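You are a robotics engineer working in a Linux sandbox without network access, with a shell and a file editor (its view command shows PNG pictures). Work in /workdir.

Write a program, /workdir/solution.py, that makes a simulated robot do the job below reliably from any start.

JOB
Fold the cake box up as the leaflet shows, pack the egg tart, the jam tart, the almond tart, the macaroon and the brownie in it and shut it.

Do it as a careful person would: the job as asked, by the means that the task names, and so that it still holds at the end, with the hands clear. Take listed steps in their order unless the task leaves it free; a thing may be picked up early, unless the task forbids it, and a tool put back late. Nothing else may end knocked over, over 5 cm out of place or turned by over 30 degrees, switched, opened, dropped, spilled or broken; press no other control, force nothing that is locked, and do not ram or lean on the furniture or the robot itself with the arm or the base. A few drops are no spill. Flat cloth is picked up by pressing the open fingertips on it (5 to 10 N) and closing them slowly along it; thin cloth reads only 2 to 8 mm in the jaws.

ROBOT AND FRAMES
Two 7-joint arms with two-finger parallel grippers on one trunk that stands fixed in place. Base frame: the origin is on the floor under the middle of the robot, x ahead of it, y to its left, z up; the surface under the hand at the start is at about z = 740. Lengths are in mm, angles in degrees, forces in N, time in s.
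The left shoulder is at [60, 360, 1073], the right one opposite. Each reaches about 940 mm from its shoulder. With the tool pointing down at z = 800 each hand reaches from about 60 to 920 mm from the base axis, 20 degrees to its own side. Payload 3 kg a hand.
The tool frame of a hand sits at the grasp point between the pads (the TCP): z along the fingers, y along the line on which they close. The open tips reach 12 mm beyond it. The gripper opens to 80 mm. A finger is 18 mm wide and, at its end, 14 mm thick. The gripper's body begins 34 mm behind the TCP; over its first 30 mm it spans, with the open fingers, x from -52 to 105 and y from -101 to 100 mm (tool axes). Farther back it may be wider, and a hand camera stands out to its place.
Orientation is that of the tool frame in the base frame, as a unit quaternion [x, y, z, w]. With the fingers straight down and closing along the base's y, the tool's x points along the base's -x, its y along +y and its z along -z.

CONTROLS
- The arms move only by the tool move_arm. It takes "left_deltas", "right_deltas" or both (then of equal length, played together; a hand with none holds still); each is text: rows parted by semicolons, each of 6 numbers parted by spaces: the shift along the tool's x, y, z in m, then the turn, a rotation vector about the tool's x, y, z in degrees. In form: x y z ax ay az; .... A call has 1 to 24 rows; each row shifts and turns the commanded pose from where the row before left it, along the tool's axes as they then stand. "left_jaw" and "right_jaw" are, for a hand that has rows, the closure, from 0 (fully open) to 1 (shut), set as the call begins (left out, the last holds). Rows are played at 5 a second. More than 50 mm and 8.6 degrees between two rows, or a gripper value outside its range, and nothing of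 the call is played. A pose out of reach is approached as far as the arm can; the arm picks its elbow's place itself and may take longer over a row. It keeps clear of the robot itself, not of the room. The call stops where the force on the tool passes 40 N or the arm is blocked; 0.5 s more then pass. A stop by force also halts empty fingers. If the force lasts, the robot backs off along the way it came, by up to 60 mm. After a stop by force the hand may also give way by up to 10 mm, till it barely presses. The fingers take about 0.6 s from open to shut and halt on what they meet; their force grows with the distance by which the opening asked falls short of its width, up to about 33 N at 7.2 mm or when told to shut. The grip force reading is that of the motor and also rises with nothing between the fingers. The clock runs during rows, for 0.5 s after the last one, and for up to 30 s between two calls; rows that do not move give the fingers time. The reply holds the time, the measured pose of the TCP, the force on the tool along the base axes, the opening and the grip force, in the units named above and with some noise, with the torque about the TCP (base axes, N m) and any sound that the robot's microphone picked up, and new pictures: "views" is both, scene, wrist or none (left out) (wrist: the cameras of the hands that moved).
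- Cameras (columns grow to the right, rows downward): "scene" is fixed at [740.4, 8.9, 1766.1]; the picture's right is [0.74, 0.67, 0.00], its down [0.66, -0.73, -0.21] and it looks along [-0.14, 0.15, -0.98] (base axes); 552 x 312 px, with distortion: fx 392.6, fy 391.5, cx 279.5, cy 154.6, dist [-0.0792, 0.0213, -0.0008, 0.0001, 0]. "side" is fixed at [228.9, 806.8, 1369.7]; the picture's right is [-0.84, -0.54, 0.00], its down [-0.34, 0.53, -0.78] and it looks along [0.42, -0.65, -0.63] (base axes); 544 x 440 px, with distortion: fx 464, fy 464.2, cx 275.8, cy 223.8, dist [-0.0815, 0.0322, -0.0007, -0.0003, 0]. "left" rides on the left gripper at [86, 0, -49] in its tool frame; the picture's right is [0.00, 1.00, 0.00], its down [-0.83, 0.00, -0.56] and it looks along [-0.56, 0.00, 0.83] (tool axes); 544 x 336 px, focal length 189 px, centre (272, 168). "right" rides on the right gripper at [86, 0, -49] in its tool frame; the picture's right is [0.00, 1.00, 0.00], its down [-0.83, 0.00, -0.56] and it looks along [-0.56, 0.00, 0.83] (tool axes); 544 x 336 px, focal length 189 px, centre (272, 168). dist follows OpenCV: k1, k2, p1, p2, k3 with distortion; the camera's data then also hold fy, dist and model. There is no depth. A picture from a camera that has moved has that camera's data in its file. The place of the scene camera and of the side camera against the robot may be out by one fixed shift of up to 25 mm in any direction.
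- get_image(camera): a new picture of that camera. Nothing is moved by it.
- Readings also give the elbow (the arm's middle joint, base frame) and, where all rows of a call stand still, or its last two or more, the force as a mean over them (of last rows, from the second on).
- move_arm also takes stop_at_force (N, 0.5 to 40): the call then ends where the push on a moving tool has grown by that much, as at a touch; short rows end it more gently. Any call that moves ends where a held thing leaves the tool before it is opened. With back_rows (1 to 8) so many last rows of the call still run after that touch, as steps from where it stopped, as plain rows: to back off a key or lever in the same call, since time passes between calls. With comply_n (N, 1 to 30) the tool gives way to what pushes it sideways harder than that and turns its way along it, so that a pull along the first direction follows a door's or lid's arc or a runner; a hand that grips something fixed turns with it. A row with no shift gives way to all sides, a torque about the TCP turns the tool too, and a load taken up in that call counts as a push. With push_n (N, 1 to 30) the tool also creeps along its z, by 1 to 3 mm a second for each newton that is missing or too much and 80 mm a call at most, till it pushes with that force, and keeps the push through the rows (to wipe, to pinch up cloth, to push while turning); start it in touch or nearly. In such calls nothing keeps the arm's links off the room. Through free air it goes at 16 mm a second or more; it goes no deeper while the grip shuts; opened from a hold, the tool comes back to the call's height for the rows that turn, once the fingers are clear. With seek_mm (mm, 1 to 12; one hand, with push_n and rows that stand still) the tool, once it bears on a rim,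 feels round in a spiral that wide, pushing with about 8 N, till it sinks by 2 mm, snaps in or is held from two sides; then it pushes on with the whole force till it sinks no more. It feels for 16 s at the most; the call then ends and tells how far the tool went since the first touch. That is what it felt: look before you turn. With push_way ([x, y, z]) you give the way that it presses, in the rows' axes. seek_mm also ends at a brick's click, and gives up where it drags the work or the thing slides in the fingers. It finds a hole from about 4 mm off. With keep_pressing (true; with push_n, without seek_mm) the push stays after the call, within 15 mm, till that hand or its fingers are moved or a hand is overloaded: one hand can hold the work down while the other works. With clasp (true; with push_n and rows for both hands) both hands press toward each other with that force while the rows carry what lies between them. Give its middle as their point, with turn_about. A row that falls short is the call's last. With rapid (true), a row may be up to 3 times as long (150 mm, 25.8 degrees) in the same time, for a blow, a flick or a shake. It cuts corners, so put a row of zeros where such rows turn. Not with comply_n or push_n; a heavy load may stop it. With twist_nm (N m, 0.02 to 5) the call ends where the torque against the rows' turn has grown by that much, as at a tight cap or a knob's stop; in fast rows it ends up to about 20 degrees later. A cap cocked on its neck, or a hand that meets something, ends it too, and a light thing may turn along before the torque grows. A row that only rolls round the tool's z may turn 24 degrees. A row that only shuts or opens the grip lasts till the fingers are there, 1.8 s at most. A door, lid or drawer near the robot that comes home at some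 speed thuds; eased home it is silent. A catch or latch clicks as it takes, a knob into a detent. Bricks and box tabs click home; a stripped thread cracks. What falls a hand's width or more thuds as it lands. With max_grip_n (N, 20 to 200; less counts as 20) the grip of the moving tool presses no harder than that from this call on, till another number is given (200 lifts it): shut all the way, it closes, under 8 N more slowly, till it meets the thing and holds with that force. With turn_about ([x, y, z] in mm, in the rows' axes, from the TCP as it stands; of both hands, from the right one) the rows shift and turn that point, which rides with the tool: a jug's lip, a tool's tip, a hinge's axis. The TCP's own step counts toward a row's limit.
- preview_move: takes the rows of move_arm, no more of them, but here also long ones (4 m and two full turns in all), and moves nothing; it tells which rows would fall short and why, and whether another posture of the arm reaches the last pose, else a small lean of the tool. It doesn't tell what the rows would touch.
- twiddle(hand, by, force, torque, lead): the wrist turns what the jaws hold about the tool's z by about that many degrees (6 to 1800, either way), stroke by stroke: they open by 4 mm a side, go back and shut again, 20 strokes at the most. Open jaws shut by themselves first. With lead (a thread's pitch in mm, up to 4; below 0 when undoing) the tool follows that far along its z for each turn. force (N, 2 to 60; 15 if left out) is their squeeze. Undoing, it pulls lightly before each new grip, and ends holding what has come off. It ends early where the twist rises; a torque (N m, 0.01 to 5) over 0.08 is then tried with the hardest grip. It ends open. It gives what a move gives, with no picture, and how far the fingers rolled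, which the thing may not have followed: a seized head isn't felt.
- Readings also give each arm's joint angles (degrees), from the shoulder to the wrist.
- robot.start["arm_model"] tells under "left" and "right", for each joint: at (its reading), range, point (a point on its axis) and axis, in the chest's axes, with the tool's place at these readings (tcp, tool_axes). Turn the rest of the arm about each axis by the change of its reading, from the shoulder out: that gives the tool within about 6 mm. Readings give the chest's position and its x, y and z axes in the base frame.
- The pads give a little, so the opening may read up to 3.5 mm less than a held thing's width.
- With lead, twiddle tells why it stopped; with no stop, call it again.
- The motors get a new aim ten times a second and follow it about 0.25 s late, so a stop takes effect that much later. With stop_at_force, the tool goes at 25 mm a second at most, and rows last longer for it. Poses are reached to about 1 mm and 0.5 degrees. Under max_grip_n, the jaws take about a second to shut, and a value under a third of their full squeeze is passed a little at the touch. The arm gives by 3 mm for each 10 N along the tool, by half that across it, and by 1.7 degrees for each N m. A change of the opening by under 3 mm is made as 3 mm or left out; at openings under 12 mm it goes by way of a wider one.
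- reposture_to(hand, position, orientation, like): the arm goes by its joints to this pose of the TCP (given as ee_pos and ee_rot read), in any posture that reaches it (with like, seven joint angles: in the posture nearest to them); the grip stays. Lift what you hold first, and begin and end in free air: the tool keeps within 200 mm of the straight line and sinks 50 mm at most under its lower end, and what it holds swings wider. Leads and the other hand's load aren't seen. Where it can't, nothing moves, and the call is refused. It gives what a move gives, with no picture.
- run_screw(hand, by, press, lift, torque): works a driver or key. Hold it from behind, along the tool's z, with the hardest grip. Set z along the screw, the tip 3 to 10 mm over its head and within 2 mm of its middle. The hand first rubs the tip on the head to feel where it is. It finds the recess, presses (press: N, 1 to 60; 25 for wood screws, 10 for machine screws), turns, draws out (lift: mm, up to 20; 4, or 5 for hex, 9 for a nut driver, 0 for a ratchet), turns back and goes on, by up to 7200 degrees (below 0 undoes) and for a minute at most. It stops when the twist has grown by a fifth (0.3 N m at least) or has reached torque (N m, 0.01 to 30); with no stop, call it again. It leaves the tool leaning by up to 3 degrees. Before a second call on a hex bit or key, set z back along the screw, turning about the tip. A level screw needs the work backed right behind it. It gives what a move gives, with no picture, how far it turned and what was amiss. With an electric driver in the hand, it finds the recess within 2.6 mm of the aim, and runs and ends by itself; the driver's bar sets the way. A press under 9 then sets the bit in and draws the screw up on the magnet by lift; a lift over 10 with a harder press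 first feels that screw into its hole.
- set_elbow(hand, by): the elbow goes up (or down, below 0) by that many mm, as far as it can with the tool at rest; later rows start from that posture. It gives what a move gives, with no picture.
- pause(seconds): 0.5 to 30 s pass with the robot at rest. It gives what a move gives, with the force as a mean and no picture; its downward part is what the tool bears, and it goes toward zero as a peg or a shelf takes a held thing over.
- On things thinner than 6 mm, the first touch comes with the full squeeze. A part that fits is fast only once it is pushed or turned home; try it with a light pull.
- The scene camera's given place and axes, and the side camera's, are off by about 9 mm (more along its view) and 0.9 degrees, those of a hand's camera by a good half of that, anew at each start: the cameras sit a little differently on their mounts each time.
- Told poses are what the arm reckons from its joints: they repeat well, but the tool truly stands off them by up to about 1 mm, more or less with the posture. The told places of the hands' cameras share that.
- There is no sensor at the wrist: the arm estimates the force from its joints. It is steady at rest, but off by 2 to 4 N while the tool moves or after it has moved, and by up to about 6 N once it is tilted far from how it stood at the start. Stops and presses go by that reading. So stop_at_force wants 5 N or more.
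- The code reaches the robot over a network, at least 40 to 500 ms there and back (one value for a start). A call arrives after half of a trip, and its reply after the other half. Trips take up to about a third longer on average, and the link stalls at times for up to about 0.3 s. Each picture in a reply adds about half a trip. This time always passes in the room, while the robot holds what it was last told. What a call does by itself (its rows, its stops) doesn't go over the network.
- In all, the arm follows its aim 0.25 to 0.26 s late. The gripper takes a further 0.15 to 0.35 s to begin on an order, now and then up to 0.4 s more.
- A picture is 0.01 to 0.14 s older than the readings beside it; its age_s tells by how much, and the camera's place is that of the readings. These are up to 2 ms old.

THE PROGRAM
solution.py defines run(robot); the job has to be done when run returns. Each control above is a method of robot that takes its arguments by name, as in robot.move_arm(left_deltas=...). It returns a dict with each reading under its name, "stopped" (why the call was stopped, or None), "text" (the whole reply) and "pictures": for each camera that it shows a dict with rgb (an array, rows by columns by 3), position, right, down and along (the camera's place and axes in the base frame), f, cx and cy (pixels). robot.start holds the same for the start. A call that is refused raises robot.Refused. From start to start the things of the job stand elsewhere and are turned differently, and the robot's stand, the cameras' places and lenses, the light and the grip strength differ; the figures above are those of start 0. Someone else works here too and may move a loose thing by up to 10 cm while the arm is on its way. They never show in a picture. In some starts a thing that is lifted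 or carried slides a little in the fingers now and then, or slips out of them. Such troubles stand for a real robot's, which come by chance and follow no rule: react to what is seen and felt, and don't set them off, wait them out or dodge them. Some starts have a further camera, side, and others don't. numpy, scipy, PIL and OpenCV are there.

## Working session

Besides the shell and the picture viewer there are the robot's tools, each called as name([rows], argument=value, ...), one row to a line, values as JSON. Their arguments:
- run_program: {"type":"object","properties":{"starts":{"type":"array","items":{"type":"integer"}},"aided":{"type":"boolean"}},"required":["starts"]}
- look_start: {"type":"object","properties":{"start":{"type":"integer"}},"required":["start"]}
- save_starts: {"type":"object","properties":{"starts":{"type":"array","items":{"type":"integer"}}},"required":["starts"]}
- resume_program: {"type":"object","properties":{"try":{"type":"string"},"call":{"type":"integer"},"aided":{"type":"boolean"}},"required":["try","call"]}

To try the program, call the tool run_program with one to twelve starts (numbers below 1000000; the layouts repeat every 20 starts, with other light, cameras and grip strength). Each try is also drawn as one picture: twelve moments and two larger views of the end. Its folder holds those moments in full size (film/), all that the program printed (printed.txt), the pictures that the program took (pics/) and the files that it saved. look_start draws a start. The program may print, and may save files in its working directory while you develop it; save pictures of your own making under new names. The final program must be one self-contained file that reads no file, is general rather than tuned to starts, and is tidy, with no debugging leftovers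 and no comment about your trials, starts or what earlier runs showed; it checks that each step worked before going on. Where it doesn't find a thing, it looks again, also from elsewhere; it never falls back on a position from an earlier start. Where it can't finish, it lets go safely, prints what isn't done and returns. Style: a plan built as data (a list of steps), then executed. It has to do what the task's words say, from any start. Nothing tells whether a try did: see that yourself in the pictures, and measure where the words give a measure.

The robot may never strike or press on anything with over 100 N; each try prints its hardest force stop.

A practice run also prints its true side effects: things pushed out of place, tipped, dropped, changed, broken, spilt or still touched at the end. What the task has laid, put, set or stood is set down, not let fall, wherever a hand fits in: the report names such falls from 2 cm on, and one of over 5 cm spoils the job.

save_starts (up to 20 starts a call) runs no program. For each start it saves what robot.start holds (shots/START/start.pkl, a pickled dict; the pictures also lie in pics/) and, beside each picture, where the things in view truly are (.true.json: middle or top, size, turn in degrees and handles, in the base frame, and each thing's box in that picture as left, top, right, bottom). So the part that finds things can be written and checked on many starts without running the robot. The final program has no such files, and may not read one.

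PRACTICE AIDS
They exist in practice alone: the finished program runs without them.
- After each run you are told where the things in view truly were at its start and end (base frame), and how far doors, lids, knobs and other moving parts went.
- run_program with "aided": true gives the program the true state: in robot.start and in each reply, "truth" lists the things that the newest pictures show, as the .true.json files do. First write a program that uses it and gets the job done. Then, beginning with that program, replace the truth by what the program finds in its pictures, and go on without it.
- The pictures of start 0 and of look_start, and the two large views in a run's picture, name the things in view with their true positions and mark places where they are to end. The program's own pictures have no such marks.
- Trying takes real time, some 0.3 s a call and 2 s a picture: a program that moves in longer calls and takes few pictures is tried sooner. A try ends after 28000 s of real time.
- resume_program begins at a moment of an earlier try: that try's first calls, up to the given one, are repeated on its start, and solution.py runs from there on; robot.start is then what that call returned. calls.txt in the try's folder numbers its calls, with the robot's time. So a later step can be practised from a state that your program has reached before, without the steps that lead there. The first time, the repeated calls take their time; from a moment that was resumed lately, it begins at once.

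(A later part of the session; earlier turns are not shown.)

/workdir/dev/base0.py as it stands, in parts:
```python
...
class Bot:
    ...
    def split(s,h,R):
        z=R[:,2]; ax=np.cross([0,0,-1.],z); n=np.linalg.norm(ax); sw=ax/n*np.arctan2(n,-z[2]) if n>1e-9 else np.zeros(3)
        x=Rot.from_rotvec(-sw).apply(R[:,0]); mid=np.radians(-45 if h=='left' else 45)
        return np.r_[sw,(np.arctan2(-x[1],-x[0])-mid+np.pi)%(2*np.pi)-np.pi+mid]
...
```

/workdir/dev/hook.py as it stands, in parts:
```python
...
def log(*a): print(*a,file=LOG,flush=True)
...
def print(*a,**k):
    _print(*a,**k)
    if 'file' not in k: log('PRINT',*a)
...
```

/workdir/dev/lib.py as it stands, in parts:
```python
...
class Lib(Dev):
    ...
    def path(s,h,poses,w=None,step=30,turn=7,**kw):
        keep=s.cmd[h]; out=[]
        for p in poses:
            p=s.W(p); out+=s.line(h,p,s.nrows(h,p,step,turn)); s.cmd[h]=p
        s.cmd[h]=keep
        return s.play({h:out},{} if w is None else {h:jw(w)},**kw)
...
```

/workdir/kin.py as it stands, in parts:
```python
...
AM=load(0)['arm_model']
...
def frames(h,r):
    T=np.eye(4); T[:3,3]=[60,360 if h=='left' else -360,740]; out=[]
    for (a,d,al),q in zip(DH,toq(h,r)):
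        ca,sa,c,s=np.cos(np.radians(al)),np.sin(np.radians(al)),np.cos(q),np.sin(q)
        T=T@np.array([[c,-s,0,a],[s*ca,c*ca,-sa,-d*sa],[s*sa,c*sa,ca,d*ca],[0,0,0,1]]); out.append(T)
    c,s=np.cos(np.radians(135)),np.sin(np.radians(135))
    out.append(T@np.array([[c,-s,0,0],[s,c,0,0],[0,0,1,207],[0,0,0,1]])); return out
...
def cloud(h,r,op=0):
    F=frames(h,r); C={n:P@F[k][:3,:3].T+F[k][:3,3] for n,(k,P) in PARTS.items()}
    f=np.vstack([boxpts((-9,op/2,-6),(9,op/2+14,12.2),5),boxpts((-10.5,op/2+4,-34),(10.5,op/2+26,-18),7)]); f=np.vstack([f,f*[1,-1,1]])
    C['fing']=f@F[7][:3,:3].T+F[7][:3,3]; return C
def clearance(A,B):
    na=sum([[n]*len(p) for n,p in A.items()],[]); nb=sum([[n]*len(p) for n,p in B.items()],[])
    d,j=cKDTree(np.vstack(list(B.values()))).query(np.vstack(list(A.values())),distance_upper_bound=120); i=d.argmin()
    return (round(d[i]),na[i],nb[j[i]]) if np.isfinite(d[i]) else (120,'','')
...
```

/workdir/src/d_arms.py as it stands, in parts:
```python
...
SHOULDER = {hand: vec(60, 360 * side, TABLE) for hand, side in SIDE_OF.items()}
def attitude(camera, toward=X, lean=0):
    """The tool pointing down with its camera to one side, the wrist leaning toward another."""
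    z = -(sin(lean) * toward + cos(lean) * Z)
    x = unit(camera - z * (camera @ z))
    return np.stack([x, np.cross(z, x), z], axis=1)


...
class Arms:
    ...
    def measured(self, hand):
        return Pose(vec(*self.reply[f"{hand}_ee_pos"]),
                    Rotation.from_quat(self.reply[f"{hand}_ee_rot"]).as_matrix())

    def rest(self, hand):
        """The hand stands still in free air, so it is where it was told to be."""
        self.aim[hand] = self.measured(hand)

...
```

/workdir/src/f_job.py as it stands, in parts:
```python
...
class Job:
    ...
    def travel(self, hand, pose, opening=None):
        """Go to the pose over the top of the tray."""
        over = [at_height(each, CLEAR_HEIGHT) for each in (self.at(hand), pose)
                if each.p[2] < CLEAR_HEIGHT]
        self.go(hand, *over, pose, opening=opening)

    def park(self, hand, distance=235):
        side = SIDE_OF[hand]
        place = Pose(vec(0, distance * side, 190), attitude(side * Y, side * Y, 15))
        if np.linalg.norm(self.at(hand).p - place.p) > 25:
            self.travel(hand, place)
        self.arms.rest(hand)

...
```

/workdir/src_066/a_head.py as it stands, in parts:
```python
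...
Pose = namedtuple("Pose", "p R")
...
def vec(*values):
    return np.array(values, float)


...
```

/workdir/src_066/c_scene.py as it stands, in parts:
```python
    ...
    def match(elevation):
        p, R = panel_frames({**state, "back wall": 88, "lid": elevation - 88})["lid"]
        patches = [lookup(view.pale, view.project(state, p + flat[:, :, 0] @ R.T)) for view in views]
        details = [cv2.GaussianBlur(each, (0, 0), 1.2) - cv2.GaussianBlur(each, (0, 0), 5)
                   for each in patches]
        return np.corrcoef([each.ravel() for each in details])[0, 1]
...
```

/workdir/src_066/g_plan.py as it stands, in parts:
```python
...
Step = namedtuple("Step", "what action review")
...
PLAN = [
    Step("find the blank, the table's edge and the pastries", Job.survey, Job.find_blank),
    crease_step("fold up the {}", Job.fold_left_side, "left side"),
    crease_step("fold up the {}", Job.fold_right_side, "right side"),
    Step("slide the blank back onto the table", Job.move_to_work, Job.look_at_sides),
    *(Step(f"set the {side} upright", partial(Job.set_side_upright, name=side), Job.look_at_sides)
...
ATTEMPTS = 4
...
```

```bash
cd /workdir && ./lg 067_start13 23 150 | sed -n 49,135p | grep -E "LOOK|tru|swing_lid:144[23]|tuck_flap|PRINT" | cut -c1-140
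```

```text
 579 t1080 r bear_down:805<swing_lid:1442<shut:1475 n11 p[-13.3 -97.4 58.7] F[2.2 -0.9 2.5] o60/0 
 580 t1085 l swing_lid:1443<shut:1475 n24 p[-11.4 142.5 172.5] F[1. -1.3 -1.3] o0/25 
 581 t1091 l swing_lid:1443<shut:1475 n24 p[-11.2 53. 95.3] F[-1. -1.1 -1.8] o0/25 
 582 t1093 l swing_lid:1443<shut:1475 n6 p[-10.8 2.6 108.8] F[-0.2 -0.3 -0.6] o0/25 
 587 t1104 r tuck_flap:1455<shut:1476 n4 p[-0. -183.3 75.6] F[1.7 1.1 0.7] o0/26 
 588 t1106 l tuck_flap:1456<shut:1476 n4 p[-11.2 -4.1 96.1] F[1.7 -2. 0.6] o0/25 
 589 t1107 r tuck_flap:1458<shut:1476 n2 p[0.7 -125.3 84.2] F[1.1 -0.4 -1.1] o0/25 
 590 t1110 r tuck_flap:1459<shut:1476 n11 p[0.6 -88. 71.7] F[1.3 -0.2 -1.1] o0/26 
 591 t1112 l tuck_flap:1460<shut:1476 n7 p[-11.1 -5.8 89.5] F[0.3 -0.9 0.4] o0/26 STOP stopped in row 7 (left hand): the force on the tool p
PRINT Could not shut the lid: the left arm stopped: stopped in row 7 (left hand): the force on the tool passed its limit at 54 N (the readin
LID elevation 0.0 tru [510.0, 136.0, 741.0] 2.0 BW=45 LB=89 LW=90 LS=90 LID=48 FL=66 RW=91 WT=93
LOOK est [511.7, 132.0] 2.6 FW=89 IW=98 LB=84 LF=90 LW=91 LS=90 FL=66 RB=85 RF=90 RW=91 RS=90 WT=82 agree 0.61 cpu 0.1
 tru [510.0, 136.0, 741.0] 2.0 FW=89 IW=87 LF=90 LW=90 LS=90 LID=29 FL=59 RW=91 WT=93
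 619 t1175 r bear_down:805<swing_lid:1442<shut:1475 n11 p[-13.6 -98.4 57.8] F[3.6 -0.5 4.2] o60/0 
 620 t1180 l swing_lid:1443<shut:1475 n24 p[-11.3 141.4 172.7] F[0.5 -1.2 -0.5] o0/0 
 621 t1184 l swing_lid:1443<shut:1475 n24 p[-10.6 119.3 82.1] F[0.3 -0. -0.5] o0/0 STOP stopped in row 16 (left hand): the force on the tool
PRINT Could not shut the lid: the left arm stopped: stopped in row 16 (left hand): the force on the tool passed its limit at 46 N (the readi
LID elevation 0.0 tru [512.0, 135.0, 741.0] 3.0 FW=89 LB=90 LW=90 LS=90 LID=42 FL=58 RW=91 WT=92
LOOK est [513.7, 131.3] 2.8 FW=89 IW=98 LB=86 LF=90 LW=91 LS=90 FL=66 RB=87 RF=90 RW=91 RS=90 WT=82 agree 0.57 cpu 0.1
 tru [512.0, 135.0, 741.0] 3.0 FW=89 IW=88 LF=90 LW=90 LS=90 LID=33 FL=58 RW=91 WT=92
```

```bash
cd /workdir && ./lg 067_start14 9 190 | awk '/LOOK|tru/{print; next} /^STEP 10/{p=1} /^STEP 13/{exit} p' | head -84 | cut -c1-165
```

```text
LOOK est [577.2, 123.8] -3.7 LB=88 LF=80 LS=87 RB=89 RF=81 RS=80 agree 0.73 cpu 0.4
 tru [576.0, 123.0, 742.0] -3.0 LB=90 LF=83 LS=81 RB=90 RF=81 RS=80
STEP 10 call 228 t446 fold up the front wall
 229 t451 l pinch:813<raise_front:1170 n15 p[-86.3 49.6 83.5] F[0.6 -0.5 -1. ] o54/0 
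 230 t452 l pinch:814<raise_front:1170 n4 p[-86.4 34.3 40.7] F[1. 0.1 0.8] o54/0 
 231 t454 l pinch:816<raise_front:1170 n4 p[-86.2 34.2 40.7] F[1. -0.1 0.6] o3/34 
 232 t455 l heave:828<slide:841<raise_front:1171 n1 p[-86.2 34.1 41.6] F[1.1 0.2 0.4] o3/34 
 233 t456 l slide:844<raise_front:1171 n2 p[-86.2 34.9 41.7] F[0.8 -0.1 -0.9] o3/34 
 234 t460 l heave:828<raise_front:1172 n11 p[-86.2 34.1 106.2] F[1.2 0.8 -1.9] o3/34 
 235 t465 r raise_front:1173 n24 p[-56.8 -226.9 120.9] F[0.8 0.8 1.5] o0/27 
 236 t466 r raise_front:1173 n4 p[-61.9 -225.5 63.1] F[0.1 0.9 -0.7] o0/26 
 237 t469 r raise_front:1174 n7 p[-61.6 -189.6 27.2] F[0.6 0.2 -0.4] o0/27 
 238 t472 l set_down:834<heave:827<raise_front:1175 n13 p[-85.9 34.8 41.7] F[-0.5 0.1 1.3] o3/34 
 239 t473 l heave:828<raise_front:1175 n1 p[-85.2 34. 40.5] F[-3.1 -0.4 15.2] o3/34 
 240 t477 r raise_front:1176 n18 p[-61.9 -110.4 89.5] F[0.5 -1.1 -1. ] o0/26 
 241 t482 r raise_front:1180 n20 p[-43.3 -58.5 66.3] F[-2.7 0.4 5. ] o0/27 
 242 t484 r raise_front:1180 n5 p[-42.8 -58.3 66.2] F[-0.4 0.7 4.6] o0/27 right hand out of reach, approached as far as the arm can: row 5 (row 5: the arm would meet
PRINT Could not fold up the front wall: the right arm stopped: out of reach
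 243 t485 r release:871<let_go:856 n1 p[-42.8 -58.4 66.2] F[-0.5 0.6 4.5] o0/26 
 244 t487 r release:872<let_go:856 n6 p[-42.2 -104. 119. ] F[1.4 1.3 -1. ] o0/26 
 245 t493 r park:794<let_go:856 n24 p[-2. -225.9 183.5] F[0.7 -0.3 -0.2] o0/26 
 246 t494 r park:794<let_go:856 n2 p[1.4 -235.6 188.1] F[0. 0.7 -1.2] o0/26 
 247 t495 l heave:828<release:861<let_go:856 n1 p[-86.7 34.3 41.2] F[-0.3 0.1 0.4] o3/34 
 248 t496 l unpinch:848<release:863<let_go:856 n1 p[-86.6 34.4 41.3] F[-0.4 0.1 0.6] o40/0 
 249 t497 l unpinch:849<release:863<let_go:856 n3 p[-86.9 55.2 96.9] F[1.1 -0.4 -0.1] o40/0 
 250 t500 l park:794<let_go:856 n8 p[0.7 235.5 189. ] F[0.1 -0.8 -0.5] o40/0 
 251 t503 l picture:877<look:889 n14 p[-43.7 -0.7 164.5] F[1.2 1.3 -0.7] o40/0 
 252 t503 pic left picture:879<look:889<look_at_front:1198
LOOK est [562.2, 128.0] -0.4 FW=50 IW=15 LB=89 LF=80 LS=83 RB=89 RF=81 RS=79 WT=53 agree 0.80 cpu 0.1
 tru [562.0, 128.0, 742.0] 0.0 FW=50 IW=2 LB=90 LF=84 LS=81 RB=90 RF=81 RS=80 WT=43
 253 t507 l pinch:813<raise_front:1170 n15 p[-86.7 50.3 84.1] F[1.1 0.1 -1.1] o54/0 
 254 t509 l pinch:814<raise_front:1170 n4 p[-87.5 35.2 41.1] F[0.3 -0.3 -0.8] o54/0 
 255 t511 l pinch:816<raise_front:1170 n4 p[-87.6 35.3 41.4] F[0.4 -0.4 -0.9] o3/34 
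 256 t512 l heave:828<slide:841<raise_front:1171 n1 p[-87. 35.4 42.7] F[0.2 -1. -1.6] o3/34 
 257 t513 l slide:844<raise_front:1171 n1 p[-86.6 35.1 42.7] F[0.3 -1. -1.6] o3/33 
 258 t516 l heave:828<raise_front:1172 n11 p[-86.8 35.1 107.2] F[1.2 0.4 -1.9] o3/34 
 259 t521 r raise_front:1173 n24 p[-55.4 -227.4 123.3] F[2.2 0.5 -0.2] o0/27 
 260 t523 r raise_front:1173 n5 p[-61.6 -226.9 62.9] F[0.5 0.6 0.2] o0/26 
 261 t525 r raise_front:1174 n7 p[-61.8 -191. 27.4] F[1.3 0.1 0.9] o0/27 
 262 t528 l set_down:834<heave:827<raise_front:1175 n13 p[-86.5 34.9 42.5] F[-0.7 1.1 -0.6] o3/34 
 263 t529 l heave:828<raise_front:1175 n1 p[-86.3 34.8 41.3] F[-3.4 1.5 13.3] o3/34 
 264 t534 r raise_front:1176 n18 p[-62.4 -111.6 89.4] F[1. 0.2 -0.3] o0/27 
 265 t538 r raise_front:1180 n20 p[-44.1 -59.8 65.5] F[-2.6 0.7 4.4] o0/26 
 266 t541 r raise_front:1180 n5 p[-37.8 -58.1 60.3] F[0.2 4.4 15.9] o0/27 
 267 t543 r raise_front:1185 n9 p[-41.2 -97.4 99.3] F[0.8 1.1 0.8] o0/26 
 268 t545 r raise_front:1187 n6 p[-40.3 -167.1 129.5] F[0.5 1.4 0.1] o0/26 
 269 t551 r park:794<raise_front:1188 n24 p[-4.9 -227. 183.8] F[0.7 0.4 -0.7] o0/27 
 270 t552 r park:794<raise_front:1188 n3 p[0.2 -235.5 190.7] F[1. 1.7 -0.5] o0/26 
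 271 t554 l unpinch:848<raise_front:1189 n1 p[-86.1 35. 41. ] F[-0.3 1.7 -0.8] o40/0 
 272 t555 l unpinch:849<raise_front:1189 n3 p[-86.4 56.1 92.3] F[0.5 -0.8 -0.3] o40/0 
 273 t559 l picture:877<look:889 n15 p[-45.1 0.7 165.8] F[0.4 2. -1.2] o40/0 
 274 t559 pic left picture:879<look:889<look_at_front:1198
LOOK est [561.4, 127.0] -1.0 FW=50 IW=15 LB=89 LF=80 LS=84 RB=89 RF=81 RS=79 WT=53 agree 0.82 cpu 0.1
 tru [562.0, 127.0, 742.0] 0.0 FW=51 IW=2 LB=90 LF=84 LS=81 RB=90 RF=81 RS=80 WT=49
FLAT 0.27
STEP 11 call 274 t559 slide the tray next to the pastries
 275 t563 l pinch:813<move_to_pastries:1207 n15 p[-86.6 49.4 82.8] F[0.4 -1.1 -0.1] o54/0 
 276 t564 l pinch:814<move_to_pastries:1207 n4 p[-86.5 34. 40.9] F[0.7 0. 0.3] o54/0 
 277 t567 l pinch:816<move_to_pastries:1207 n4 p[-86.6 34. 41.1] F[0.5 -0.2 0.3] o3/34 
 278 t568 l heave:828<slide:841<move_to_pastries:1208 n1 p[-86.3 34. 41.7] F[0.8 0.1 -0.2] o3/34 
 279 t569 l slide:844<move_to_pastries:1208 n2 p[-86.3 34.7 41.5] F[1. 0.7 -0.9] o3/34 
 280 t570 l unpinch:848<move_to_pastries:1209 n1 p[-86.4 34.7 41.6] F[0.6 0.1 -0.8] o40/0 
 281 t572 l unpinch:849<move_to_pastries:1209 n3 p[-86.2 55. 97.9] F[1.1 -0.2 -1. ] o40/0 
 282 t576 l picture:877<look:889 n15 p[-45.1 -0.1 165.1] F[0.4 1.5 -1.1] o40/0 
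 283 t576 pic left picture:879<look:889<look_at_front:1198
LOOK est [562.1, 109.4] -0.5 FW=50 IW=15 LB=90 LF=80 LS=83 RB=89 RF=81 RS=78 WT=53 agree 0.79 cpu 0.1
 tru [562.0, 109.0, 742.0] 0.0 FW=50 IW=2 LB=90 LF=84 LS=81 RB=90 RF=81 RS=80 WT=49
STEP 12 call 283 t576 lock the inner wall's tabs
 284 t580 l pinch:813<lock_front:1218 n16 p[-86.5 84.3 80.2] F[0.6 0.4 0.3] o54/0 
 285 t581 l pinch:814<lock_front:1218 n4 p[-87.3 61.4 41.7] F[-0.1 0.3 1. ] o54/0 
 286 t584 l pinch:816<lock_front:1218 n4 p[-87.2 61.7 41.5] F[0.2 -0.2 1.2] o3/34 
 287 t584 l heave:828<lock_front:1219 n1 p[-87. 61.6 41.4] F[-3.5 -0.4 18. ] o3/34 
 288 t588 r lock_front:1221 n13 p[-0.9 -153.3 131.6] F[0.8 -1.3 0. ] o54/0 
 289 t589 r lock_front:1222 n3 p[-0.6 -153.2 98.3] F[1.3 -1. 1.2] o54/0 
 290 t594 r lock_front:1223 n20 p[-0.1 -77.1 61.2] F[-0.3 -3.6 4.2] o54/0 
 291 t596 r lock_front:1227 n5 p[0.2 -73.1 59.2] F[-3.8 -15.6 24.8] o44/0 
 292 t597 r lock_front:1227 n3 p[1.4 -71.7 59.7] F[2.7 -1.4 4.3] o42/1 STOP stopped in row 3 (right hand): the force on the tool passed its limit at 43 N (t
PRINT Could not lock the inner wall's tabs: the right arm stopped: stopped in row 3 (right hand): the force on the tool passed its limit at 43 N (the readings are fr
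 293 t599 r release:871<let_go:856 n1 p[1.3 -72. 59.8] F[0.5 -1.3 2.1] o62/0 
 294 t601 r release:872<let_go:856 n6 p[0.9 -73.5 128.2] F[0.9 -1.2 -0.8] o62/0 
 295 t604 r park:794<let_go:856 n14 p[-0.4 -234.8 189.8] F[-0.6 0.6 -0.5] o62/0 
 296 t605 l heave:828<release:861<let_go:856 n1 p[-85.7 63.1 46.3] F[0.3 0.5 -0.2] o3/34 
 297 t606 l unpinch:848<release:863<let_go:856 n1 p[-85.7 63. 46.7] F[-0. 0.4 -0.1] o40/0 
 298 t608 l unpinch:849<release:863<let_go:856 n3 p[-86.2 92.2 98.6] F[2.1 -0.2 -1.6] o40/0 
```

```bash
cd /workdir && for d in runs/06[367]_start*; do echo -n "${d#runs/}: "; grep -E "r raise_front:11(7[0-9]|8[0-2]|6[0-9]|5[0-9]) n(20|5) " $d/log.txt | grep -v "p\[ *-6" | sed 's/.*p\[\([^]]*\)\] F\[\([^]]*\)\].*/\1 \2/' | awk '{printf "(%.0f,%.0f|%.0f,%.0f) ",$2,$3,$5,$6}'; awk '/^STEP 11/{p=1} p&&/tru/{print; exit}' $d/log.txt | sed 's/.*tilt0//'; done; grep "out of reach" runs/067_start14/log.txt | head -1 | cut -c90-400; grep -E "^  24[012] |^  239 |^  26[3456] " runs/067_start14/log.txt | grep -o "q\[[^]]*\]"
```

```text
063_start11: (-59,68|-1,6) (-58,57|0,7) (-61,46|3,4)  FW=50 IW=14 LB=91 LF=83 LS=83 RB=89 RF=83 RS=80 WT=51
063_start2: (-60,68|-4,5) (-58,58|0,6) (-61,46|4,5)  FW=50 IW=16 LB=90 LF=84 LS=84 RB=90 RF=82 RS=80 WT=52
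063_start4: (-60,68|-1,6) (-59,59|4,7) (-61,46|3,5)  FW=50 IW=16 LB=91 LF=83 LS=83 RB=89 RF=81 RS=80 WT=52
063_start5: (-58,70|-1,5) (-58,58|2,5) (-60,46|3,4)  FW=49 IW=13 LB=88 LF=83 LS=83 RB=89 RF=81 RS=80 WT=51
066_start0: (-58,69|-1,6) (-57,58|-0,4) (-61,47|3,5)  FW=50 IW=15 LB=90 LF=84 LS=81 RB=90 RF=81 RS=80 WT=50
066_start1: (-59,70|-3,5) (-58,59|0,6) (-61,47|2,4)  FW=50 IW=20 LB=89 LF=84 LS=80 RB=90 RF=81 RS=79 WT=48
066_start3: (-58,68|1,2) (-57,58|3,3) (-59,46|3,0)  FW=50 IW=16 LB=90 LF=85 LS=84 RB=91 RS=80 WT=50
066_start6: (-59,68|-1,7) (-58,58|2,7) (-60,46|5,7)  FW=50 IW=14 LB=90 LF=82 LS=84 RB=87 RS=80 WT=51
066_start7: (-59,67|-1,5) (-58,57|3,7) (-60,45|3,4)  FW=50 IW=15 LB=88 LF=83 LS=83 RB=90 RF=79 RS=79 WT=51
066_start8: (-59,67|-1,4) (-58,57|0,4) (-60,46|2,2)  FW=50 IW=15 LB=90 LF=83 LS=81 RB=89 RF=82 RS=80 WT=51
067_start10: (-59,66|1,2) (-58,57|6,5) (-61,44|4,2)  FW=50 IW=18 LB=90 LF=83 LS=83 RB=89 RF=81 RS=80 WT=51
067_start11: (-59,66|-0,5) (-58,57|1,7) (-61,44|4,4)  FW=50 IW=20 LB=88 LF=84 LS=81 RB=91 RF=81 RS=80 WT=51
067_start12: (-59,67|-2,7) (-58,57|2,6) (-61,44|4,6)  FW=48 IW=18 LB=88 LF=83 LS=77 RB=88 RS=79 WT=51
067_start13: (-60,66|-1,6) (-58,56|3,7) (-62,43|4,4)  FW=50 IW=16 LB=90 LF=82 LS=84 RF=82 RS=80 WT=52
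067_start14: (-58,66|0,5) (-58,66|1,5) (-60,66|1,4) (-58,60|4,16)  FW=50 IW=2 LB=90 LF=84 LS=81 RB=90 RF=81 RS=80 WT=49
067_start9: (-59,66|-2,8) (-58,57|3,7) (-61,45|4,5)  FW=49 IW=24 LB=89 LF=84 LS=83 RB=90 RF=81 RS=80 WT=46
28 116  70  15  59]  right hand out of reach, approached as far as the arm can: row 5 (row 5: the arm would meet the other arm; short by 3.0 mm and 1.0 degrees)
q[  15   22   12  141   61   16 -124]
q[-10  38  48 125  81  16  38]
q[ 16  38  28 116  70  16  59]
q[ 16  38  28 116  70  15  59]
q[   8   23   18  142   56   14 -121]
q[  3  32  33 125  89  26  36]
q[ 17  38  26 116  71  16  58]
q[  1  46  43 119  36   5  82]
```

```bash
cd /workdir && for d in runs/06[67]_start*; do echo -n "${d#runs/}: "; awk '/^STEP 12/{p=1} /^STEP 13/{exit} p' $d/log.txt | grep " r lock_front" | sed -n 3,10p | sed 's/.*p\[\([^]]*\)\] F\[\([^]]*\)\] o\([0-9]*\).*/\1 \2 \3/' | awk '{printf "(%.0f,%.0f|%.0f) ",$5,$6,$7}'; echo; done; cat kin.py | head -70
```

```text
066_start0: (-2,8|46) (-2,17|44) (0,3|37) (-1,4|29) (-1,4|24) (1,7|22) (4,5|20) (6,1|9) 
066_start1: (-4,8|45) (-5,19|43) (-4,24|39) (-0,4|29) (-0,3|24) (4,7|20) (-2,6|9) (-0,0|16) 
066_start3: (-7,7|46) (-5,18|45) (-2,3|37) (1,4|32) (0,2|23) (2,1|26) (1,4|21) (3,3|19) 
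066_start6: (-4,12|45) (-6,24|44) (0,2|38) (1,5|31) (0,8|25) (3,9|22) (6,6|21) (11,-1|17) 
066_start7: (-4,11|45) (-4,23|44) (-2,-0|35) (-3,5|30) (-0,2|26) (-1,6|21) (3,4|20) (8,-1|9) 
066_start8: (-5,6|46) (-3,16|44) (-1,2|36) (-3,6|29) (2,3|25) (0,3|22) (5,3|21) (3,-2|9) 
067_start10: (-4,13|45) (-1,23|43) (-1,25|38) (3,2|28) (4,2|25) (5,4|20) (1,2|9) (1,-2|16) 
067_start11: (-4,12|45) (-2,21|42) (1,18|38) (0,4|28) (2,5|25) (4,6|22) (7,4|18) (8,-0|9) 
067_start12: (-7,14|46) (-7,25|45) (-8,31|40) (-4,28|34) (0,1|24) (-0,4|24) (1,2|18) (1,5|18) 
067_start13: (-5,13|45) (-4,24|44) (1,5|37) (0,3|30) (2,6|30) (2,5|24) (3,8|22) (3,6|17) 
067_start14: (-16,25|44) (-1,4|42) (-1,2|54) (-2,5|54) (-13,24|44) (-2,5|41) (-1,2|54) (-2,5|54) 
067_start9: (-2,2|46) (1,4|42) (0,2|37) (2,3|32) (0,6|25) (3,6|22) (5,5|21) (8,0|16) 
import numpy as np
from scipy.spatial.transform import Rotation as Rot
from scipy.spatial import cKDTree
from tools import load
AM=load(0)['arm_model']
DH=[(0,333,0),(0,0,-90),(0,316,90),(82.5,0,90),(-82.5,384,-90),(0,0,90),(88,0,90)]
def toq(h,r):
    r=np.array(r,float); s=-1 if h=='left' else 1
    return np.radians([s*r[0],r[1],s*r[2],-r[3],s*r[4],180-r[5],s*r[6]+45])
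def frames(h,r):
    T=np.eye(4); T[:3,3]=[60,360 if h=='left' else -360,740]; out=[]
    for (a,d,al),q in zip(DH,toq(h,r)):
        ca,sa,c,s=np.cos(np.radians(al)),np.sin(np.radians(al)),np.cos(q),np.sin(q)
        T=T@np.array([[c,-s,0,a],[s*ca,c*ca,-sa,-d*sa],[s*sa,c*sa,ca,d*ca],[0,0,0,1]]); out.append(T)
    c,s=np.cos(np.radians(135)),np.sin(np.radians(135))
    out.append(T@np.array([[c,-s,0,0],[s,c,0,0],[0,0,1,207],[0,0,0,1]])); return out
LO,HI=np.array(AM['left']['range']).T
def ik(h,r,p,R,it=12):
    r=np.array(r,float); s=-1 if h=='left' else 1; sg=np.array([s,1,s,-1,s,-1,s])
    for _it in range(it):
        F=frames(h,r); T=F[-1]
        e=np.r_[(p-T[:3,3])/300,Rot.from_matrix(R@T[:3,:3].T).as_rotvec()]
        if np.abs(e).max()<3e-4: break
        J=np.array([np.r_[np.cross(f[:3,2],T[:3,3]-f[:3,3])/300,f[:3,2]]*g for f,g in zip(F,sg)]).T
        free=np.ones(7)
        for _ in range(3):
            Jf=J*free; d=np.degrees(Jf.T@np.linalg.solve(Jf@Jf.T+1e-3*np.eye(6),e))
            bad=((r+d<LO)|(r+d>HI))&(free>0)
            if not bad.any(): break
            free[bad]=0
        if _it==0:
            N=np.eye(7)-np.linalg.pinv(J)@J; u=(2*r-LO-HI)/(HI-LO); d=d+np.clip(N@(-40*u**7-np.array([0,0,.08,0,0,0,0])*r),-3,3)
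        r=np.clip(r+d*min(1,10/max(np.abs(d).max(),1e-9)),LO,HI)
    T=frames(h,r)[-1]
    return r,np.linalg.norm(p-T[:3,3]),np.degrees(Rot.from_matrix(R@T[:3,:3].T).magnitude())
def boxpts(lo,hi,st=9):
    g=[np.linspace(a,b,max(2,int(np.ceil((b-a)/st))+1)) for a,b in zip(lo,hi)]
    P=np.stack(np.meshgrid(*g),-1).reshape(-1,3); m=((P==np.array(lo,float))|(P==np.array(hi,float))).any(1); return P[m]
def cyl(a,b,r0,r1=None,st=12,cap=True):
    a,b=np.array(a,float),np.array(b,float); r1=r1 or r0; L=np.linalg.norm(b-a); z=(b-a)/L
    x=np.cross(z,[.3,.5,.81]); x/=np.linalg.norm(x); y=np.cross(z,x); P=[]
    def ring(c,r): t=np.linspace(0,2*np.pi,max(4,int(6.28*r/st)),endpoint=False); P.append(c+r*(np.outer(np.cos(t),x)+np.outer(np.sin(t),y)))
    for u in np.linspace(0,1,int(L/st)+2): ring(a+(b-a)*u,r0+(r1-r0)*u)
    for c,r in ((a,r0),(b,r1)):
        for q in np.arange(1,r,st): ring(c,q)
    return np.vstack(P)
PARTS={'l2':(1,cyl((0,0,-60),(0,0,130),60)),'l3':(2,np.vstack([cyl((0,0,-316),(0,0,-60),60),cyl((82,-55,0),(82,110,0),58)])),
 'l4':(3,np.vstack([cyl((0,0,-55),(0,0,110),58),cyl((-82,30,0),(-82,124,0),56)])),
 'l5':(4,np.vstack([cyl((0,0,-264),(0,0,-200),56),cyl((0,10,-200),(0,85,-60),52,38),cyl((0,40,0),(0,125,0),50)])),
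 'l6':(5,np.vstack([cyl((0,0,-44),(0,0,56),48),cyl((88,-51,0),(88,82,0),45),cyl((0,10,0),(88,20,0),48)])),
 'l7':(7,np.vstack([cyl((0,0,-155),(0,0,-100),45),boxpts((-30,0,-148),(30,88,-105))])),
 'hand':(7,np.vstack([boxpts((-21,-102,-60),(21,102,-34)),boxpts((-32,-102,-100),(32,102,-60))])),
 'cam':(7,np.vstack([boxpts((68,-16,-66),(105,16,-32)),cyl((30,0,-100),(86,0,-49),9)]))}
def cloud(h,r,op=0):
    F=frames(h,r); C={n:P@F[k][:3,:3].T+F[k][:3,3] for n,(k,P) in PARTS.items()}
    f=np.vstack([boxpts((-9,op/2,-6),(9,op/2+14,12.2),5),boxpts((-10.5,op/2+4,-34),(10.5,op/2+26,-18),7)]); f=np.vstack([f,f*[1,-1,1]])
    C['fing']=f@F[7][:3,:3].T+F[7][:3,3]; return C
def clearance(A,B):
    na=sum([[n]*len(p) for n,p in A.items()],[]); nb=sum([[n]*len(p) for n,p in B.items()],[])
    d,j=cKDTree(np.vstack(list(B.values()))).query(np.vstack(list(A.values())),distance_upper_bound=120); i=d.argmin()
    return (round(d[i]),na[i],nb[j[i]]) if np.isfinite(d[i]) else (120,'','')
def floor(A):
    n=min((k for k in A if k!='fing'),key=lambda k:A[k][:,2].min()); return round(A[n][:,2].min()-740),n
def reach(h,p,R,r=None,n=15):
    from scipy.spatial.transform import Slerp
    r=np.array(AM[h]['at'] if r is None else r,float); T=frames(h,r)[-1]; sl=Slerp([0,1],Rot.from_matrix([T[:3,:3],R]))
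    for k in range(1,n+1): r,e,a=ik(h,r,T[:3,3]+(np.array(p)-T[:3,3])*k/n,sl(k/n).as_matrix())
    return r,e,a
if __name__=='__main__':
    np.set_printoptions(precision=1,suppress=True)
```

```bash
cd /workdir && cat > tmp/clr.py <<'EOF'
import re,sys,glob,numpy as np
sys.path.insert(0,'/workdir')
import kin
for d in sorted(glob.glob('runs/06[67]_start*')):
    q={};op={};step=None;res={}
    for l in open(d+'/log.txt'):
        if l.startswith('STEP'): step=int(l.split()[1])
        m=re.match(r'\s+(\d+) t\d+ ([lr]) (\S+) .* o(\d+)/\S+ q\[([^]]*)\]',l)
        if not m: continue
        h='left' if m[2]=='l' else 'right'; q[h]=np.array(m[5].split(),float); op[h]=float(m[4])
        if len(q)<2: continue
        a,b=kin.frames('left',q['left'])[-1][:3,3],kin.frames('right',q['right'])[-1][:3,3]
        if np.linalg.norm(a-b)>330: continue
        c=kin.clearance(kin.cloud('left',q['left'],op['left']),kin.cloud('right',q['right'],op['right']))
        if c[0]<res.get(step,(45,))[0]: res[step]=(c[0],c[1],c[2],m[3].split('<')[0].split(':')[-1])
    print(d[5:],' '.join(f"s{k}:{v[0]}{v[1]}/{v[2]}@{v[3]}" for k,v in res.items()))
EOF
time python3 tmp/clr.py
```

```text
066_start0 s2:43hand/hand@1089 s10:10l6/l5@1168 s12:38hand/hand@1215 s14:2l4/l5@986 s16:13l4/l5@986 s23:39cam/l7@1448
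066_start1 s10:20l6/l5@1168 s12:34hand/hand@1215 s14:1l4/l5@986 s16:1l4/l5@986 s23:30cam/l7@1452
066_start3 s2:37hand/hand@835 s10:28hand/cam@1168 s12:32hand/hand@1215 s16:13l4/l5@986 s23:34cam/l7@1448
066_start6 s10:22hand/cam@1168 s12:26hand/hand@1215 s23:32cam/l7@1448
066_start7 s10:21l7/cam@1168 s12:29hand/hand@1215 s23:25cam/l7@1452
066_start8 s10:28hand/cam@1168 s12:28hand/hand@1215 s23:34cam/l7@1448
067_start10 s10:26hand/cam@1180 s12:25hand/hand@1227 s23:18cam/l7@1464
067_start11 s2:2l4/l6@849 s3:37l5/l5@788 s4:10l4/l5@788 s5:36l5/l5@788 s6:31l5/l5@788 s7:21l5/l5@788 s8:12l5/l5@788 s9:18l4/l5@788 s10:18hand/cam@1180 s12:28hand/hand@1227 s14:2l4/l5@1300 s16:7l5/l5@998 s23:18cam/l7@1464
067_start12 s10:10l6/l5@1180 s12:35hand/hand@1227 s16:10l4/l5@998 s23:11cam/l7@1464
067_start13 s10:28l7/cam@1180 s12:29hand/hand@1227 s23:20cam/l7@1464
067_start14 s2:41hand/hand@1101 s10:20l7/cam@1180 s12:25hand/hand@1227
067_start9 s10:23hand/cam@1180 s12:30hand/hand@1227 s23:22cam/l7@1464
real	0m12.789s
user	0m12.795s
sys	0m0.104s
```

```bash
cd /workdir && for r in 066_start1 066_start7 067_start11; do echo "== $r"; grep -E "^STEP| l travel:[0-9]+<park| l .*lift_hooked:[0-9]+<hook_lid| l .*look:" runs/$r/log.txt | grep -v " pic " | sed 's/^STEP \([0-9]*\).*/S\1/; s/.* l \([a-z_]*:[0-9]*<\)\?\([a-z_]\)[a-z_]*:.*q\[ *\([-0-9]*\) *\([-0-9]*\) *\([-0-9]*\) *\([-0-9]*\) *\([-0-9]*\).*/\2(\3,\4,\5,\7)/' | tr '\n' ' ' | cut -c1-1500; echo; done; grep -E "^  (3[34][0-9]|35[0-9]) t" runs/066_start1/log.txt | grep -E "(986|1288|:98[0-9])" | head -3 | cut -c1-200
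```

```text
== 066_start1
S0 p(-20,28,12,9) p(-24,31,14,8) S1 p(0,2,5,1) p(-19,14,3,16) p(4,2,9,-1) p(4,16,8,-4) S2 p(-29,16,13,13) p(-25,-7,8,2) p(-10,-8,27,8) p(-12,7,25,-5) S3 p(-28,-4,7,21) p(-18,-1,28,0) p(-20,16,30,-12) S4 p(-58,18,41,2) p(-20,-1,30,1) p(-17,15,27,-10) p(-54,16,36,5) p(-16,-1,26,0) p(-14,14,24,-9) S5 p(-50,15,31,7) p(-42,-2,52,3) p(-38,19,47,-22) S6 p(-97,3,106,-6) p(-114,-23,124,29) S7 p(-78,-43,90,58) p(-98,-48,104,57) S8 p(-139,-27,115,43) p(-78,-47,90,61) p(-97,-50,102,59) S9 p(-136,-28,112,45) p(-77,-39,91,54) p(-100,-43,106,53) S10 p(-77,-34,91,50) S11 p(-82,-38,105,50) S12 p(-82,-39,105,50) S13 p(-123,-18,116,42) p(-90,-65,77,63) p(-107,-64,86,64) p(-106,-45,94,66) p(-90,-65,90,72) p(-107,-66,96,71) p(-105,-45,94,66) p(-87,-65,76,63) p(-104,-62,86,63) S14 h(-121,-81,107,79) l(-117,-81,109,87) l(-116,-81,109,90) l(-114,-80,109,93) l(-113,-80,109,94) l(-112,-80,110,98) l(-111,-79,110,100) l(-110,-79,110,103) l(-109,-80,110,106) l(-108,-80,111,109) l(-106,-80,111,112) l(-106,-79,111,114) l(-105,-79,112,117) l(-105,-78,112,118) l(-105,-78,113,119) l(-105,-78,113,119) l(-105,-78,113,120) l(-105,-78,113,117) l(-105,-78,113,115) l(-106,-77,112,112) l(-107,-77,112,107) l(-108,-77,112,105) l(-108,-77,112,104) l(-105,-77,113,115) l(-105,-77,113,118) l(-106,-77,112,114) l(-110,-77,112,104) l(-105,-72,102,96) p(-90,-64,90,72) p(-107,-65,96,70) S15 h(-98,-63,114,104) l(-102,-64,115,92) l(-103,-64,114,90) l(-104,-64,114,85) l(-104,-65,113,83) l(-106,-65,113,79) l(-107,-65,112,77) l(-10

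== 066_start7
S0 p(-11,47,10,6) p(-14,50,12,4) S1 p(14,11,-4,1) p(13,11,-3,2) p(-12,24,3,15) p(20,11,-3,0) p(18,25,-2,2) S2 p(-19,25,11,11) p(-8,-1,-1,0) p(14,2,6,-1) p(12,16,5,-2) S3 p(-15,3,3,21) p(5,8,10,-2) p(6,22,8,-4) S4 p(-31,20,20,10) p(8,8,6,-2) p(9,22,6,-3) p(-28,20,16,10) p(13,8,2,-1) p(12,22,2,-1) S5 p(-25,20,13,12) p(1,8,14,-3) p(3,22,12,-6) p(-35,20,24,7) p(-8,9,22,-7) p(-5,24,20,-11) p(-47,24,37,-1) p(-15,10,29,-8) p(-10,25,25,-14) S6 p(-24,11,38,-11) p(-16,26,32,-20) S7 p(-28,12,42,-13) p(-19,28,35,-22) S8 p(-67,35,59,-20) p(-28,12,42,-13) p(-21,28,37,-23) S9 p(-67,36,60,-21) p(-28,12,42,-14) p(-21,28,38,-23) S10 p(-32,12,47,-15) S11 p(-8,17,35,-15) S12 p(-7,17,35,-15) S13 p(-53,17,53,3) p(-39,-5,44,4) p(-39,17,46,-15) S14 h(-18,45,20,-20) l(-18,43,18,-24) l(-16,41,16,-22) l(-14,40,14,-22) l(-14,39,13,-22) l(-10,38,10,-21) l(-8,38,7,-20) l(-7,37,5,-21) l(-4,37,3,-18) l(-2,36,1,-19) l(0,36,-1,-19) l(1,36,-4,-19) l(3,37,-5,-18) l(4,37,-6,-18) l(4,37,-6,-18) l(5,37,-7,-18) l(5,37,-7,-18) l(4,37,-6,-18) l(2,36,-4,-18) l(1,36,-2,-13) l(0,36,0,-7) l(0,36,0,-7) l(0,35,0,-7) l(2,36,-2,-7) l(3,36,-3,-6) l(2,36,-2,-6) l(0,36,0,-6) l(0,25,1,-5) p(-16,7,20,-4) p(-14,21,18,-10) S15 h(-14,27,5,-57) l(-25,30,18,-46) l(-29,30,24,-40) l(-31,30,26,-37) l(-32,31,27,-35) l(-33,31,29,-32) l(-33,32,30,-30) l(-33,33,31,-29) l(-33,33,31,-28) l(-32,34,32,-27) l(-32,36,32,-25) l(-32,36,32,-25) l(-32,37,32,-24) l(-31,38,32,-24) l(-31,38,31,-24) l(-31,39,32,-24) l(-30,39,31,-24) l(-30,38,31,-25) l(-31

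== 067_start11
S0 p(-20,35,7,11) p(-23,37,10,10) S1 p(5,6,-3,0) p(5,5,-3,1) p(-23,8,31,-7) p(-21,23,30,-16) S2 p(-67,23,49,-4) p(-56,2,36,-2) p(-40,-1,50,2) p(-38,19,46,-21) p(-99,6,75,12) p(-67,-45,84,59) p(-91,-44,98,57) p(-123,-11,99,32) p(-111,-39,94,54) p(-77,-44,90,58) p(-100,-47,104,56) S3 p(-131,-19,107,40) p(-95,-40,99,53) p(-109,-47,110,54) S4 p(-156,-47,125,48) p(-93,-54,94,65) p(-108,-53,106,59) p(-155,-46,124,48) p(-94,-49,96,60) p(-108,-52,106,59) S5 p(-155,-46,124,48) p(-95,-44,98,56) p(-109,-49,108,56) S6 p(-95,-44,98,57) p(-109,-50,108,56) S7 p(-94,-51,96,62) p(-108,-54,106,59) S8 p(-155,-47,124,49) p(-94,-52,96,63) p(-108,-57,104,62) S9 p(-153,-48,121,51) p(-94,-49,96,61) p(-108,-54,106,59) S10 p(-91,-48,96,60) S11 p(-83,-44,102,55) S12 p(-83,-44,101,55) S13 p(-129,-25,117,45) p(-98,-71,78,67) p(-113,-69,85,69) S14 h(-129,-83,107,78) l(-126,-80,110,84) l(-125,-80,110,86) l(-123,-79,111,89) l(-123,-79,111,91) l(-122,-76,113,92) l(-122,-76,113,95) l(-121,-75,114,98) l(-120,-74,114,100) l(-119,-74,114,103) l(-118,-74,114,107) l(-118,-73,115,110) l(-118,-73,115,112) l(-118,-72,116,113) l(-118,-72,116,114) l(-118,-72,116,114) l(-117,-72,116,114) l(-118,-72,116,112) l(-118,-72,116,110) l(-118,-72,116,106) l(-119,-72,116,102) l(-119,-72,115,100) l(-119,-72,115,99) l(-118,-71,116,110) l(-118,-71,116,113) l(-119,-71,116,109) l(-121,-72,115,98) l(-117,-66,107,90) p(-102,-54,95,65) p(-118,-58,103,64) S15 h(-118,-51,122,95) l(-119,-54,122,84) l(-119,-55,121,79) l(-120,-56,120,75) l(-1

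  337 t681 l hook_lid_flap:1288<bend:1298<fold_lid_flap:1303 n5 p[ 76.7 239.8  34.1] F[-1.4  0.5 -3.2] o80/0 q[-129  -84  105   91   71   96   56] 
  340 t687 l drive_over:986<lift_hooked:999<hook_lid_flap:1292 n1 p[ 70.9 240.6  15.6] F[ 7.   1.2 11.6] o77/2 q[-116  -81  109  114   90   68   46] 
  341 t688 l drive_over:986<lift_hooked:999<hook_lid_flap:1292 n1 p[ 69.8 240.4  17.6] F[5.8 4.2 9.9] o76/0 q[-114  -80  109  116   93   66   44] 
```

```bash
cd /workdir && cat > tmp/qr.py <<'EOF'
import re,sys,glob,numpy as np
np.set_printoptions(linewidth=200)
for d in sorted(glob.glob(f'runs/{sys.argv[1]}_start*')):
    Q={'l':[],'r':[]}
    for l in open(d+'/log.txt'):
        m=re.match(r'\s+(\d+) t\d+ ([lr]) (\S+) .* o(\d+)/\S+ q\[([^]]*)\]',l)
        if m: Q[m[2]].append(np.array(m[5].split(),int))
    print(d[5:].ljust(12),' | '.join(h+' '+' '.join(f"{a}..{b}" for a,b in zip(np.min(Q[h],0),np.max(Q[h],0))) for h in Q if Q[h]))
EOF
python3 tmp/qr.py '06[67]'; python3 -c "
import kin; print(kin.AM['left']['range'])"; ./lg 067_start11 2 160 | awk '/^STEP 3/{exit} 1' | sed -n 1,36p | cut -c1-140
```

```text
066_start0   l -164..29 -84..47 -28..137 85..165 -39..117 -21..129 -164..118 | r -38..72 6..67 -8..64 72..139 -40..92 -4..70 -127..85
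066_start1   l -164..20 -85..48 -18..137 85..158 -35..120 -15..127 -158..88 | r -31..63 7..65 -5..57 64..130 -41..80 0..66 -126..88
066_start3   l -162..42 -72..61 -29..146 85..166 -60..113 -19..126 -173..116 | r -44..72 -3..66 -18..66 72..145 -39..86 -10..62 -128..78
066_start6   l -97..54 -44..49 -72..111 90..166 -71..68 -21..88 -151..118 | r -36..72 5..63 -13..60 64..142 -35..94 -5..72 -131..82
066_start7   l -67..31 -5..59 -20..66 64..153 -57..67 -13..85 -132..108 | r -33..62 14..67 -10..55 61..128 -42..70 -3..66 -129..85
066_start8   l -59..51 -19..47 -36..49 92..168 -68..75 -20..88 -130..102 | r -84..68 -17..72 -14..111 79..152 -52..70 -18..58 -121..83
067_start10  l -51..30 -4..54 -23..54 79..152 -67..70 -14..87 -119..114 | r -28..63 -4..63 -19..52 68..134 -40..77 -11..67 -129..70
067_start11  l -164..48 -99..57 -45..140 73..151 -90..123 -27..148 -171..87 | r -21..58 17..78 -2..53 39..124 -34..75 7..69 -126..96
067_start12  l -164..17 -73..40 -44..137 102..170 -13..118 -26..130 -173..113 | r -37..80 3..65 -11..66 70..145 -44..98 -4..67 -125..86
067_start13  l -122..148 -62..55 -132..120 105..171 -52..80 -25..88 -147..111 | r -57..78 -5..85 -16..86 76..150 -72..98 -11..55 -127..92
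067_start14  l -35..90 -41..48 -76..46 97..167 -38..81 -13..71 -141..118 | r -53..75 -14..62 -27..75 81..151 -64..89 -18..60 -112..82
067_start9   l -77..14 -12..62 -25..70 80..153 -70..64 -15..85 -130..108 | r -23..60 7..74 -9..50 44..123 -36..77 2..82 -129..90
[[-164.0, 164.0], [-99.0, 99.0], [-164.0, 164.0], [6.0, 174.0], [-164.0, 164.0], [-33.0, 179.0], [-209.0, 119.0]]
STEP 2 call 62 t123 fold up the right side
 63 t127 l park:794<fold_right_side:1086 n14 p[1.1 235.3 191.1] F[0.8 -0.9 1.5] o67/0 
 64 t130 r pinch:813<fold_right_side:1087 n8 p[-86.1 -36. 84.5] F[-1.5 -0.4 0.2] o54/0 
 65 t132 r pinch:814<fold_right_side:1087 n4 p[-85.5 -20.3 41.8] F[-0.1 -0.1 0.8] o54/0 
 66 t134 r pinch:816<fold_right_side:1087 n4 p[-85.3 -20.6 43. ] F[-0.1 0.1 1.4] o3/23 
 67 t135 r heave:828<slide:841<fold_right_side:1088 n1 p[-85.4 -20.7 43. ] F[-0.4 0.3 0.1] o3/23 
 68 t138 r slide:844<fold_right_side:1088 n6 p[-86.5 -19.8 42.7] F[-0.7 -0.2 0.6] o3/23 
 69 t141 l picture:877<look:889 n14 p[-45.4 229.3 165. ] F[1.1 1.3 0.8] o67/0 
 70 t141 pic left picture:879<look:889<fold_right_side:1090
LOOK est [541.3, 285.6] 0.4 LS=90 agree 0.87 cpu 0.2
 tru [539.0, 285.0, 742.0] 0.0 LS=89
 71 t146 l fold_right_side:1097 n15 p[113. 54.3 110.3] F[-0.8 0.7 1.3] o80/0 
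 72 t148 r fold_right_side:1098 n6 p[-98. -21.3 30.7] F[-2.4 0.5 3. ] o3/23 
 73 t149 l fold_right_side:1099 n5 p[113. 54. 40.3] F[-0.6 1.1 1.5] o80/0 
 74 t151 l fold_right_side:1100 n5 p[88.4 54.1 40.8] F[0.8 1.6 1.3] o80/0 
 75 t152 r fold_right_side:1101 n3 p[-94.2 -21.9 36. ] F[0.2 -0. 2.9] o3/23 
 76 t154 r unpinch:848<fold_right_side:1102 n1 p[-94.2 -21.5 35.2] F[-1.5 -0.1 1.2] o40/0 
 77 t156 r unpinch:849<fold_right_side:1102 n3 p[-101.8 -42.8 91.1] F[-1.5 0.7 1.2] o40/0 
 78 t158 r park:794<fold_right_side:1103 n8 p[0.1 -235.1 190.6] F[-0.4 0.4 1.3] o40/0 
 79 t160 l lift_hooked:1008<fold_right_side:1104 n6 p[85.8 54.6 23.9] F[-0.1 0.9 1.8] o80/0 
 80 t163 l bear_down:805<lift_hooked:1010<fold_right_side:1104 n12 p[84.5 54.6 13.6] F[-3.3 2.5 19. ] o80/0 
 81 t165 l drive_over:998<lift_hooked:1011<fold_right_side:1104 n1 p[83.6 54.5 15.9] F[3.4 1.9 15.8] o79/5 
 82 t166 l drive_over:998<lift_hooked:1011<fold_right_side:1104 n1 p[82.2 54.4 18.3] F[2.8 3.1 15.5] o78/4 
 83 t167 l drive_over:998<lift_hooked:1011<fold_right_side:1104 n1 p[80.1 54.5 20.6] F[3.8 2.6 15.8] o77/9 
 84 t168 l drive_over:998<lift_hooked:1011<fold_right_side:1104 n1 p[78.5 54.2 22.8] F[4.1 3.5 14.8] o76/5 
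 85 t170 l drive_over:998<lift_hooked:1011<fold_right_side:1104 n1 p[76.7 54.2 24.1] F[4. 1.2 18.7] o74/10 
 86 t171 l drive_over:998<lift_hooked:1011<fold_right_side:1104 n1 p[73.8 54.2 24.7] F[3.5 3.6 16.8] o66/2 
 87 t173 l drive_over:998<lift_hooked:1011<fold_right_side:1104 n1 p[71.5 54.2 26.2] F[5.6 4.7 19.3] o65/5 
 88 t174 l drive_over:998<lift_hooked:1011<fold_right_side:1104 n1 p[68.8 54.2 27.8] F[5.9 3.5 18.1] o63/9 
 89 t176 l drive_over:998<lift_hooked:1011<fold_right_side:1104 n1 p[65.8 54.4 25.4] F[2.5 1.6 17.7] o54/2 
 90 t177 l drive_over:998<lift_hooked:1011<fold_right_side:1104 n1 p[64.6 54.5 26.1] F[6.9 1.3 18.3] o54/2 
 91 t178 l drive_over:998<lift_hooked:1011<fold_right_side:1104 n1 p[63.7 54.4 26.6] F[6.4 2.6 20. ] o53/11 
 92 t180 l drive_over:998<lift_hooked:1011<fold_right_side:1104 n1 p[60.4 54.4 24.5] F[3.5 1.7 18.8] o44/2 
 93 t181 l drive_over:998<lift_hooked:1011<fold_right_side:1104 n1 p[59.3 54.3 25. ] F[6.2 0.9 20.9] o43/6 
 94 t182 l drive_over:998<lift_hooked:1011<fold_right_side:1104 n1 p[59. 54.3 25.1] F[6.3 1.3 21.7] o43/6 
 95 t183 l drive_over:1000<lift_hooked:1011<fold_right_side:1104 n2 p[58.8 54.4 25.7] F[4. 1.5 12.2] o43/5 
```

```bash
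cd /workdir && cat > dev/welbow.py <<'EOF'

def _elbow(job):
    spy=job.arms.robot
    def show(tag): r=spy.last; print(tag,np.round(r['left_joint angles']).astype(int),np.round(r['left_elbow']),np.round(r['left_ee_pos'],1),'t',round(r['clock'],1))
    job.box.update(x=510,y=200)
    for mode in ('elbow','repo'):
      for k in range(3):
        for y in (0,40):
            job.travel('left',Pose(vec(-45,y,165),attitude(-X))); job.travel('left',Pose(vec(55,y,165),attitude(-X)))
            job.park('left'); job.travel('left',Pose(vec(-86,25,130),attitude(Y,Y,22)))
        job.park('left'); show('parked')
        if mode=='elbow':
            job.arms.reply=r=spy.set_elbow(hand='left',by=200); show('elbow'); print([l for l in r['text'].split('\n') if not l.startswith(('left_','right_','chest','clock'))])
        else:
            m=job.arms.measured('left'); q=list(spy.last['left_joint angles']); d=m.p-SHOULDER['left']
            like=[-np.degrees(np.arctan2(d[1],d[0])),15,0,q[3],0,q[5],q[6]]
            job.arms.reply=r=spy.reposture_to(hand='left',position=[float(v) for v in m.p],orientation=[float(v) for v in Rotation.from_matrix(m.R).as_quat()],like=[float(v) for v in like]); show('repo'); print(np.round(like),[l for l in r['text'].split('\n') if not l.startswith(('left_','right_','chest','clock'))])
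        job.arms.rest('left')
PLAN[:]=[Step("elbow experiment",_elbow,Job.let_go)]; ATTEMPTS=1; log=lambda *a:None; est=lambda b:''
EOF
./build exp=welbow
```

```text
(no output)
```

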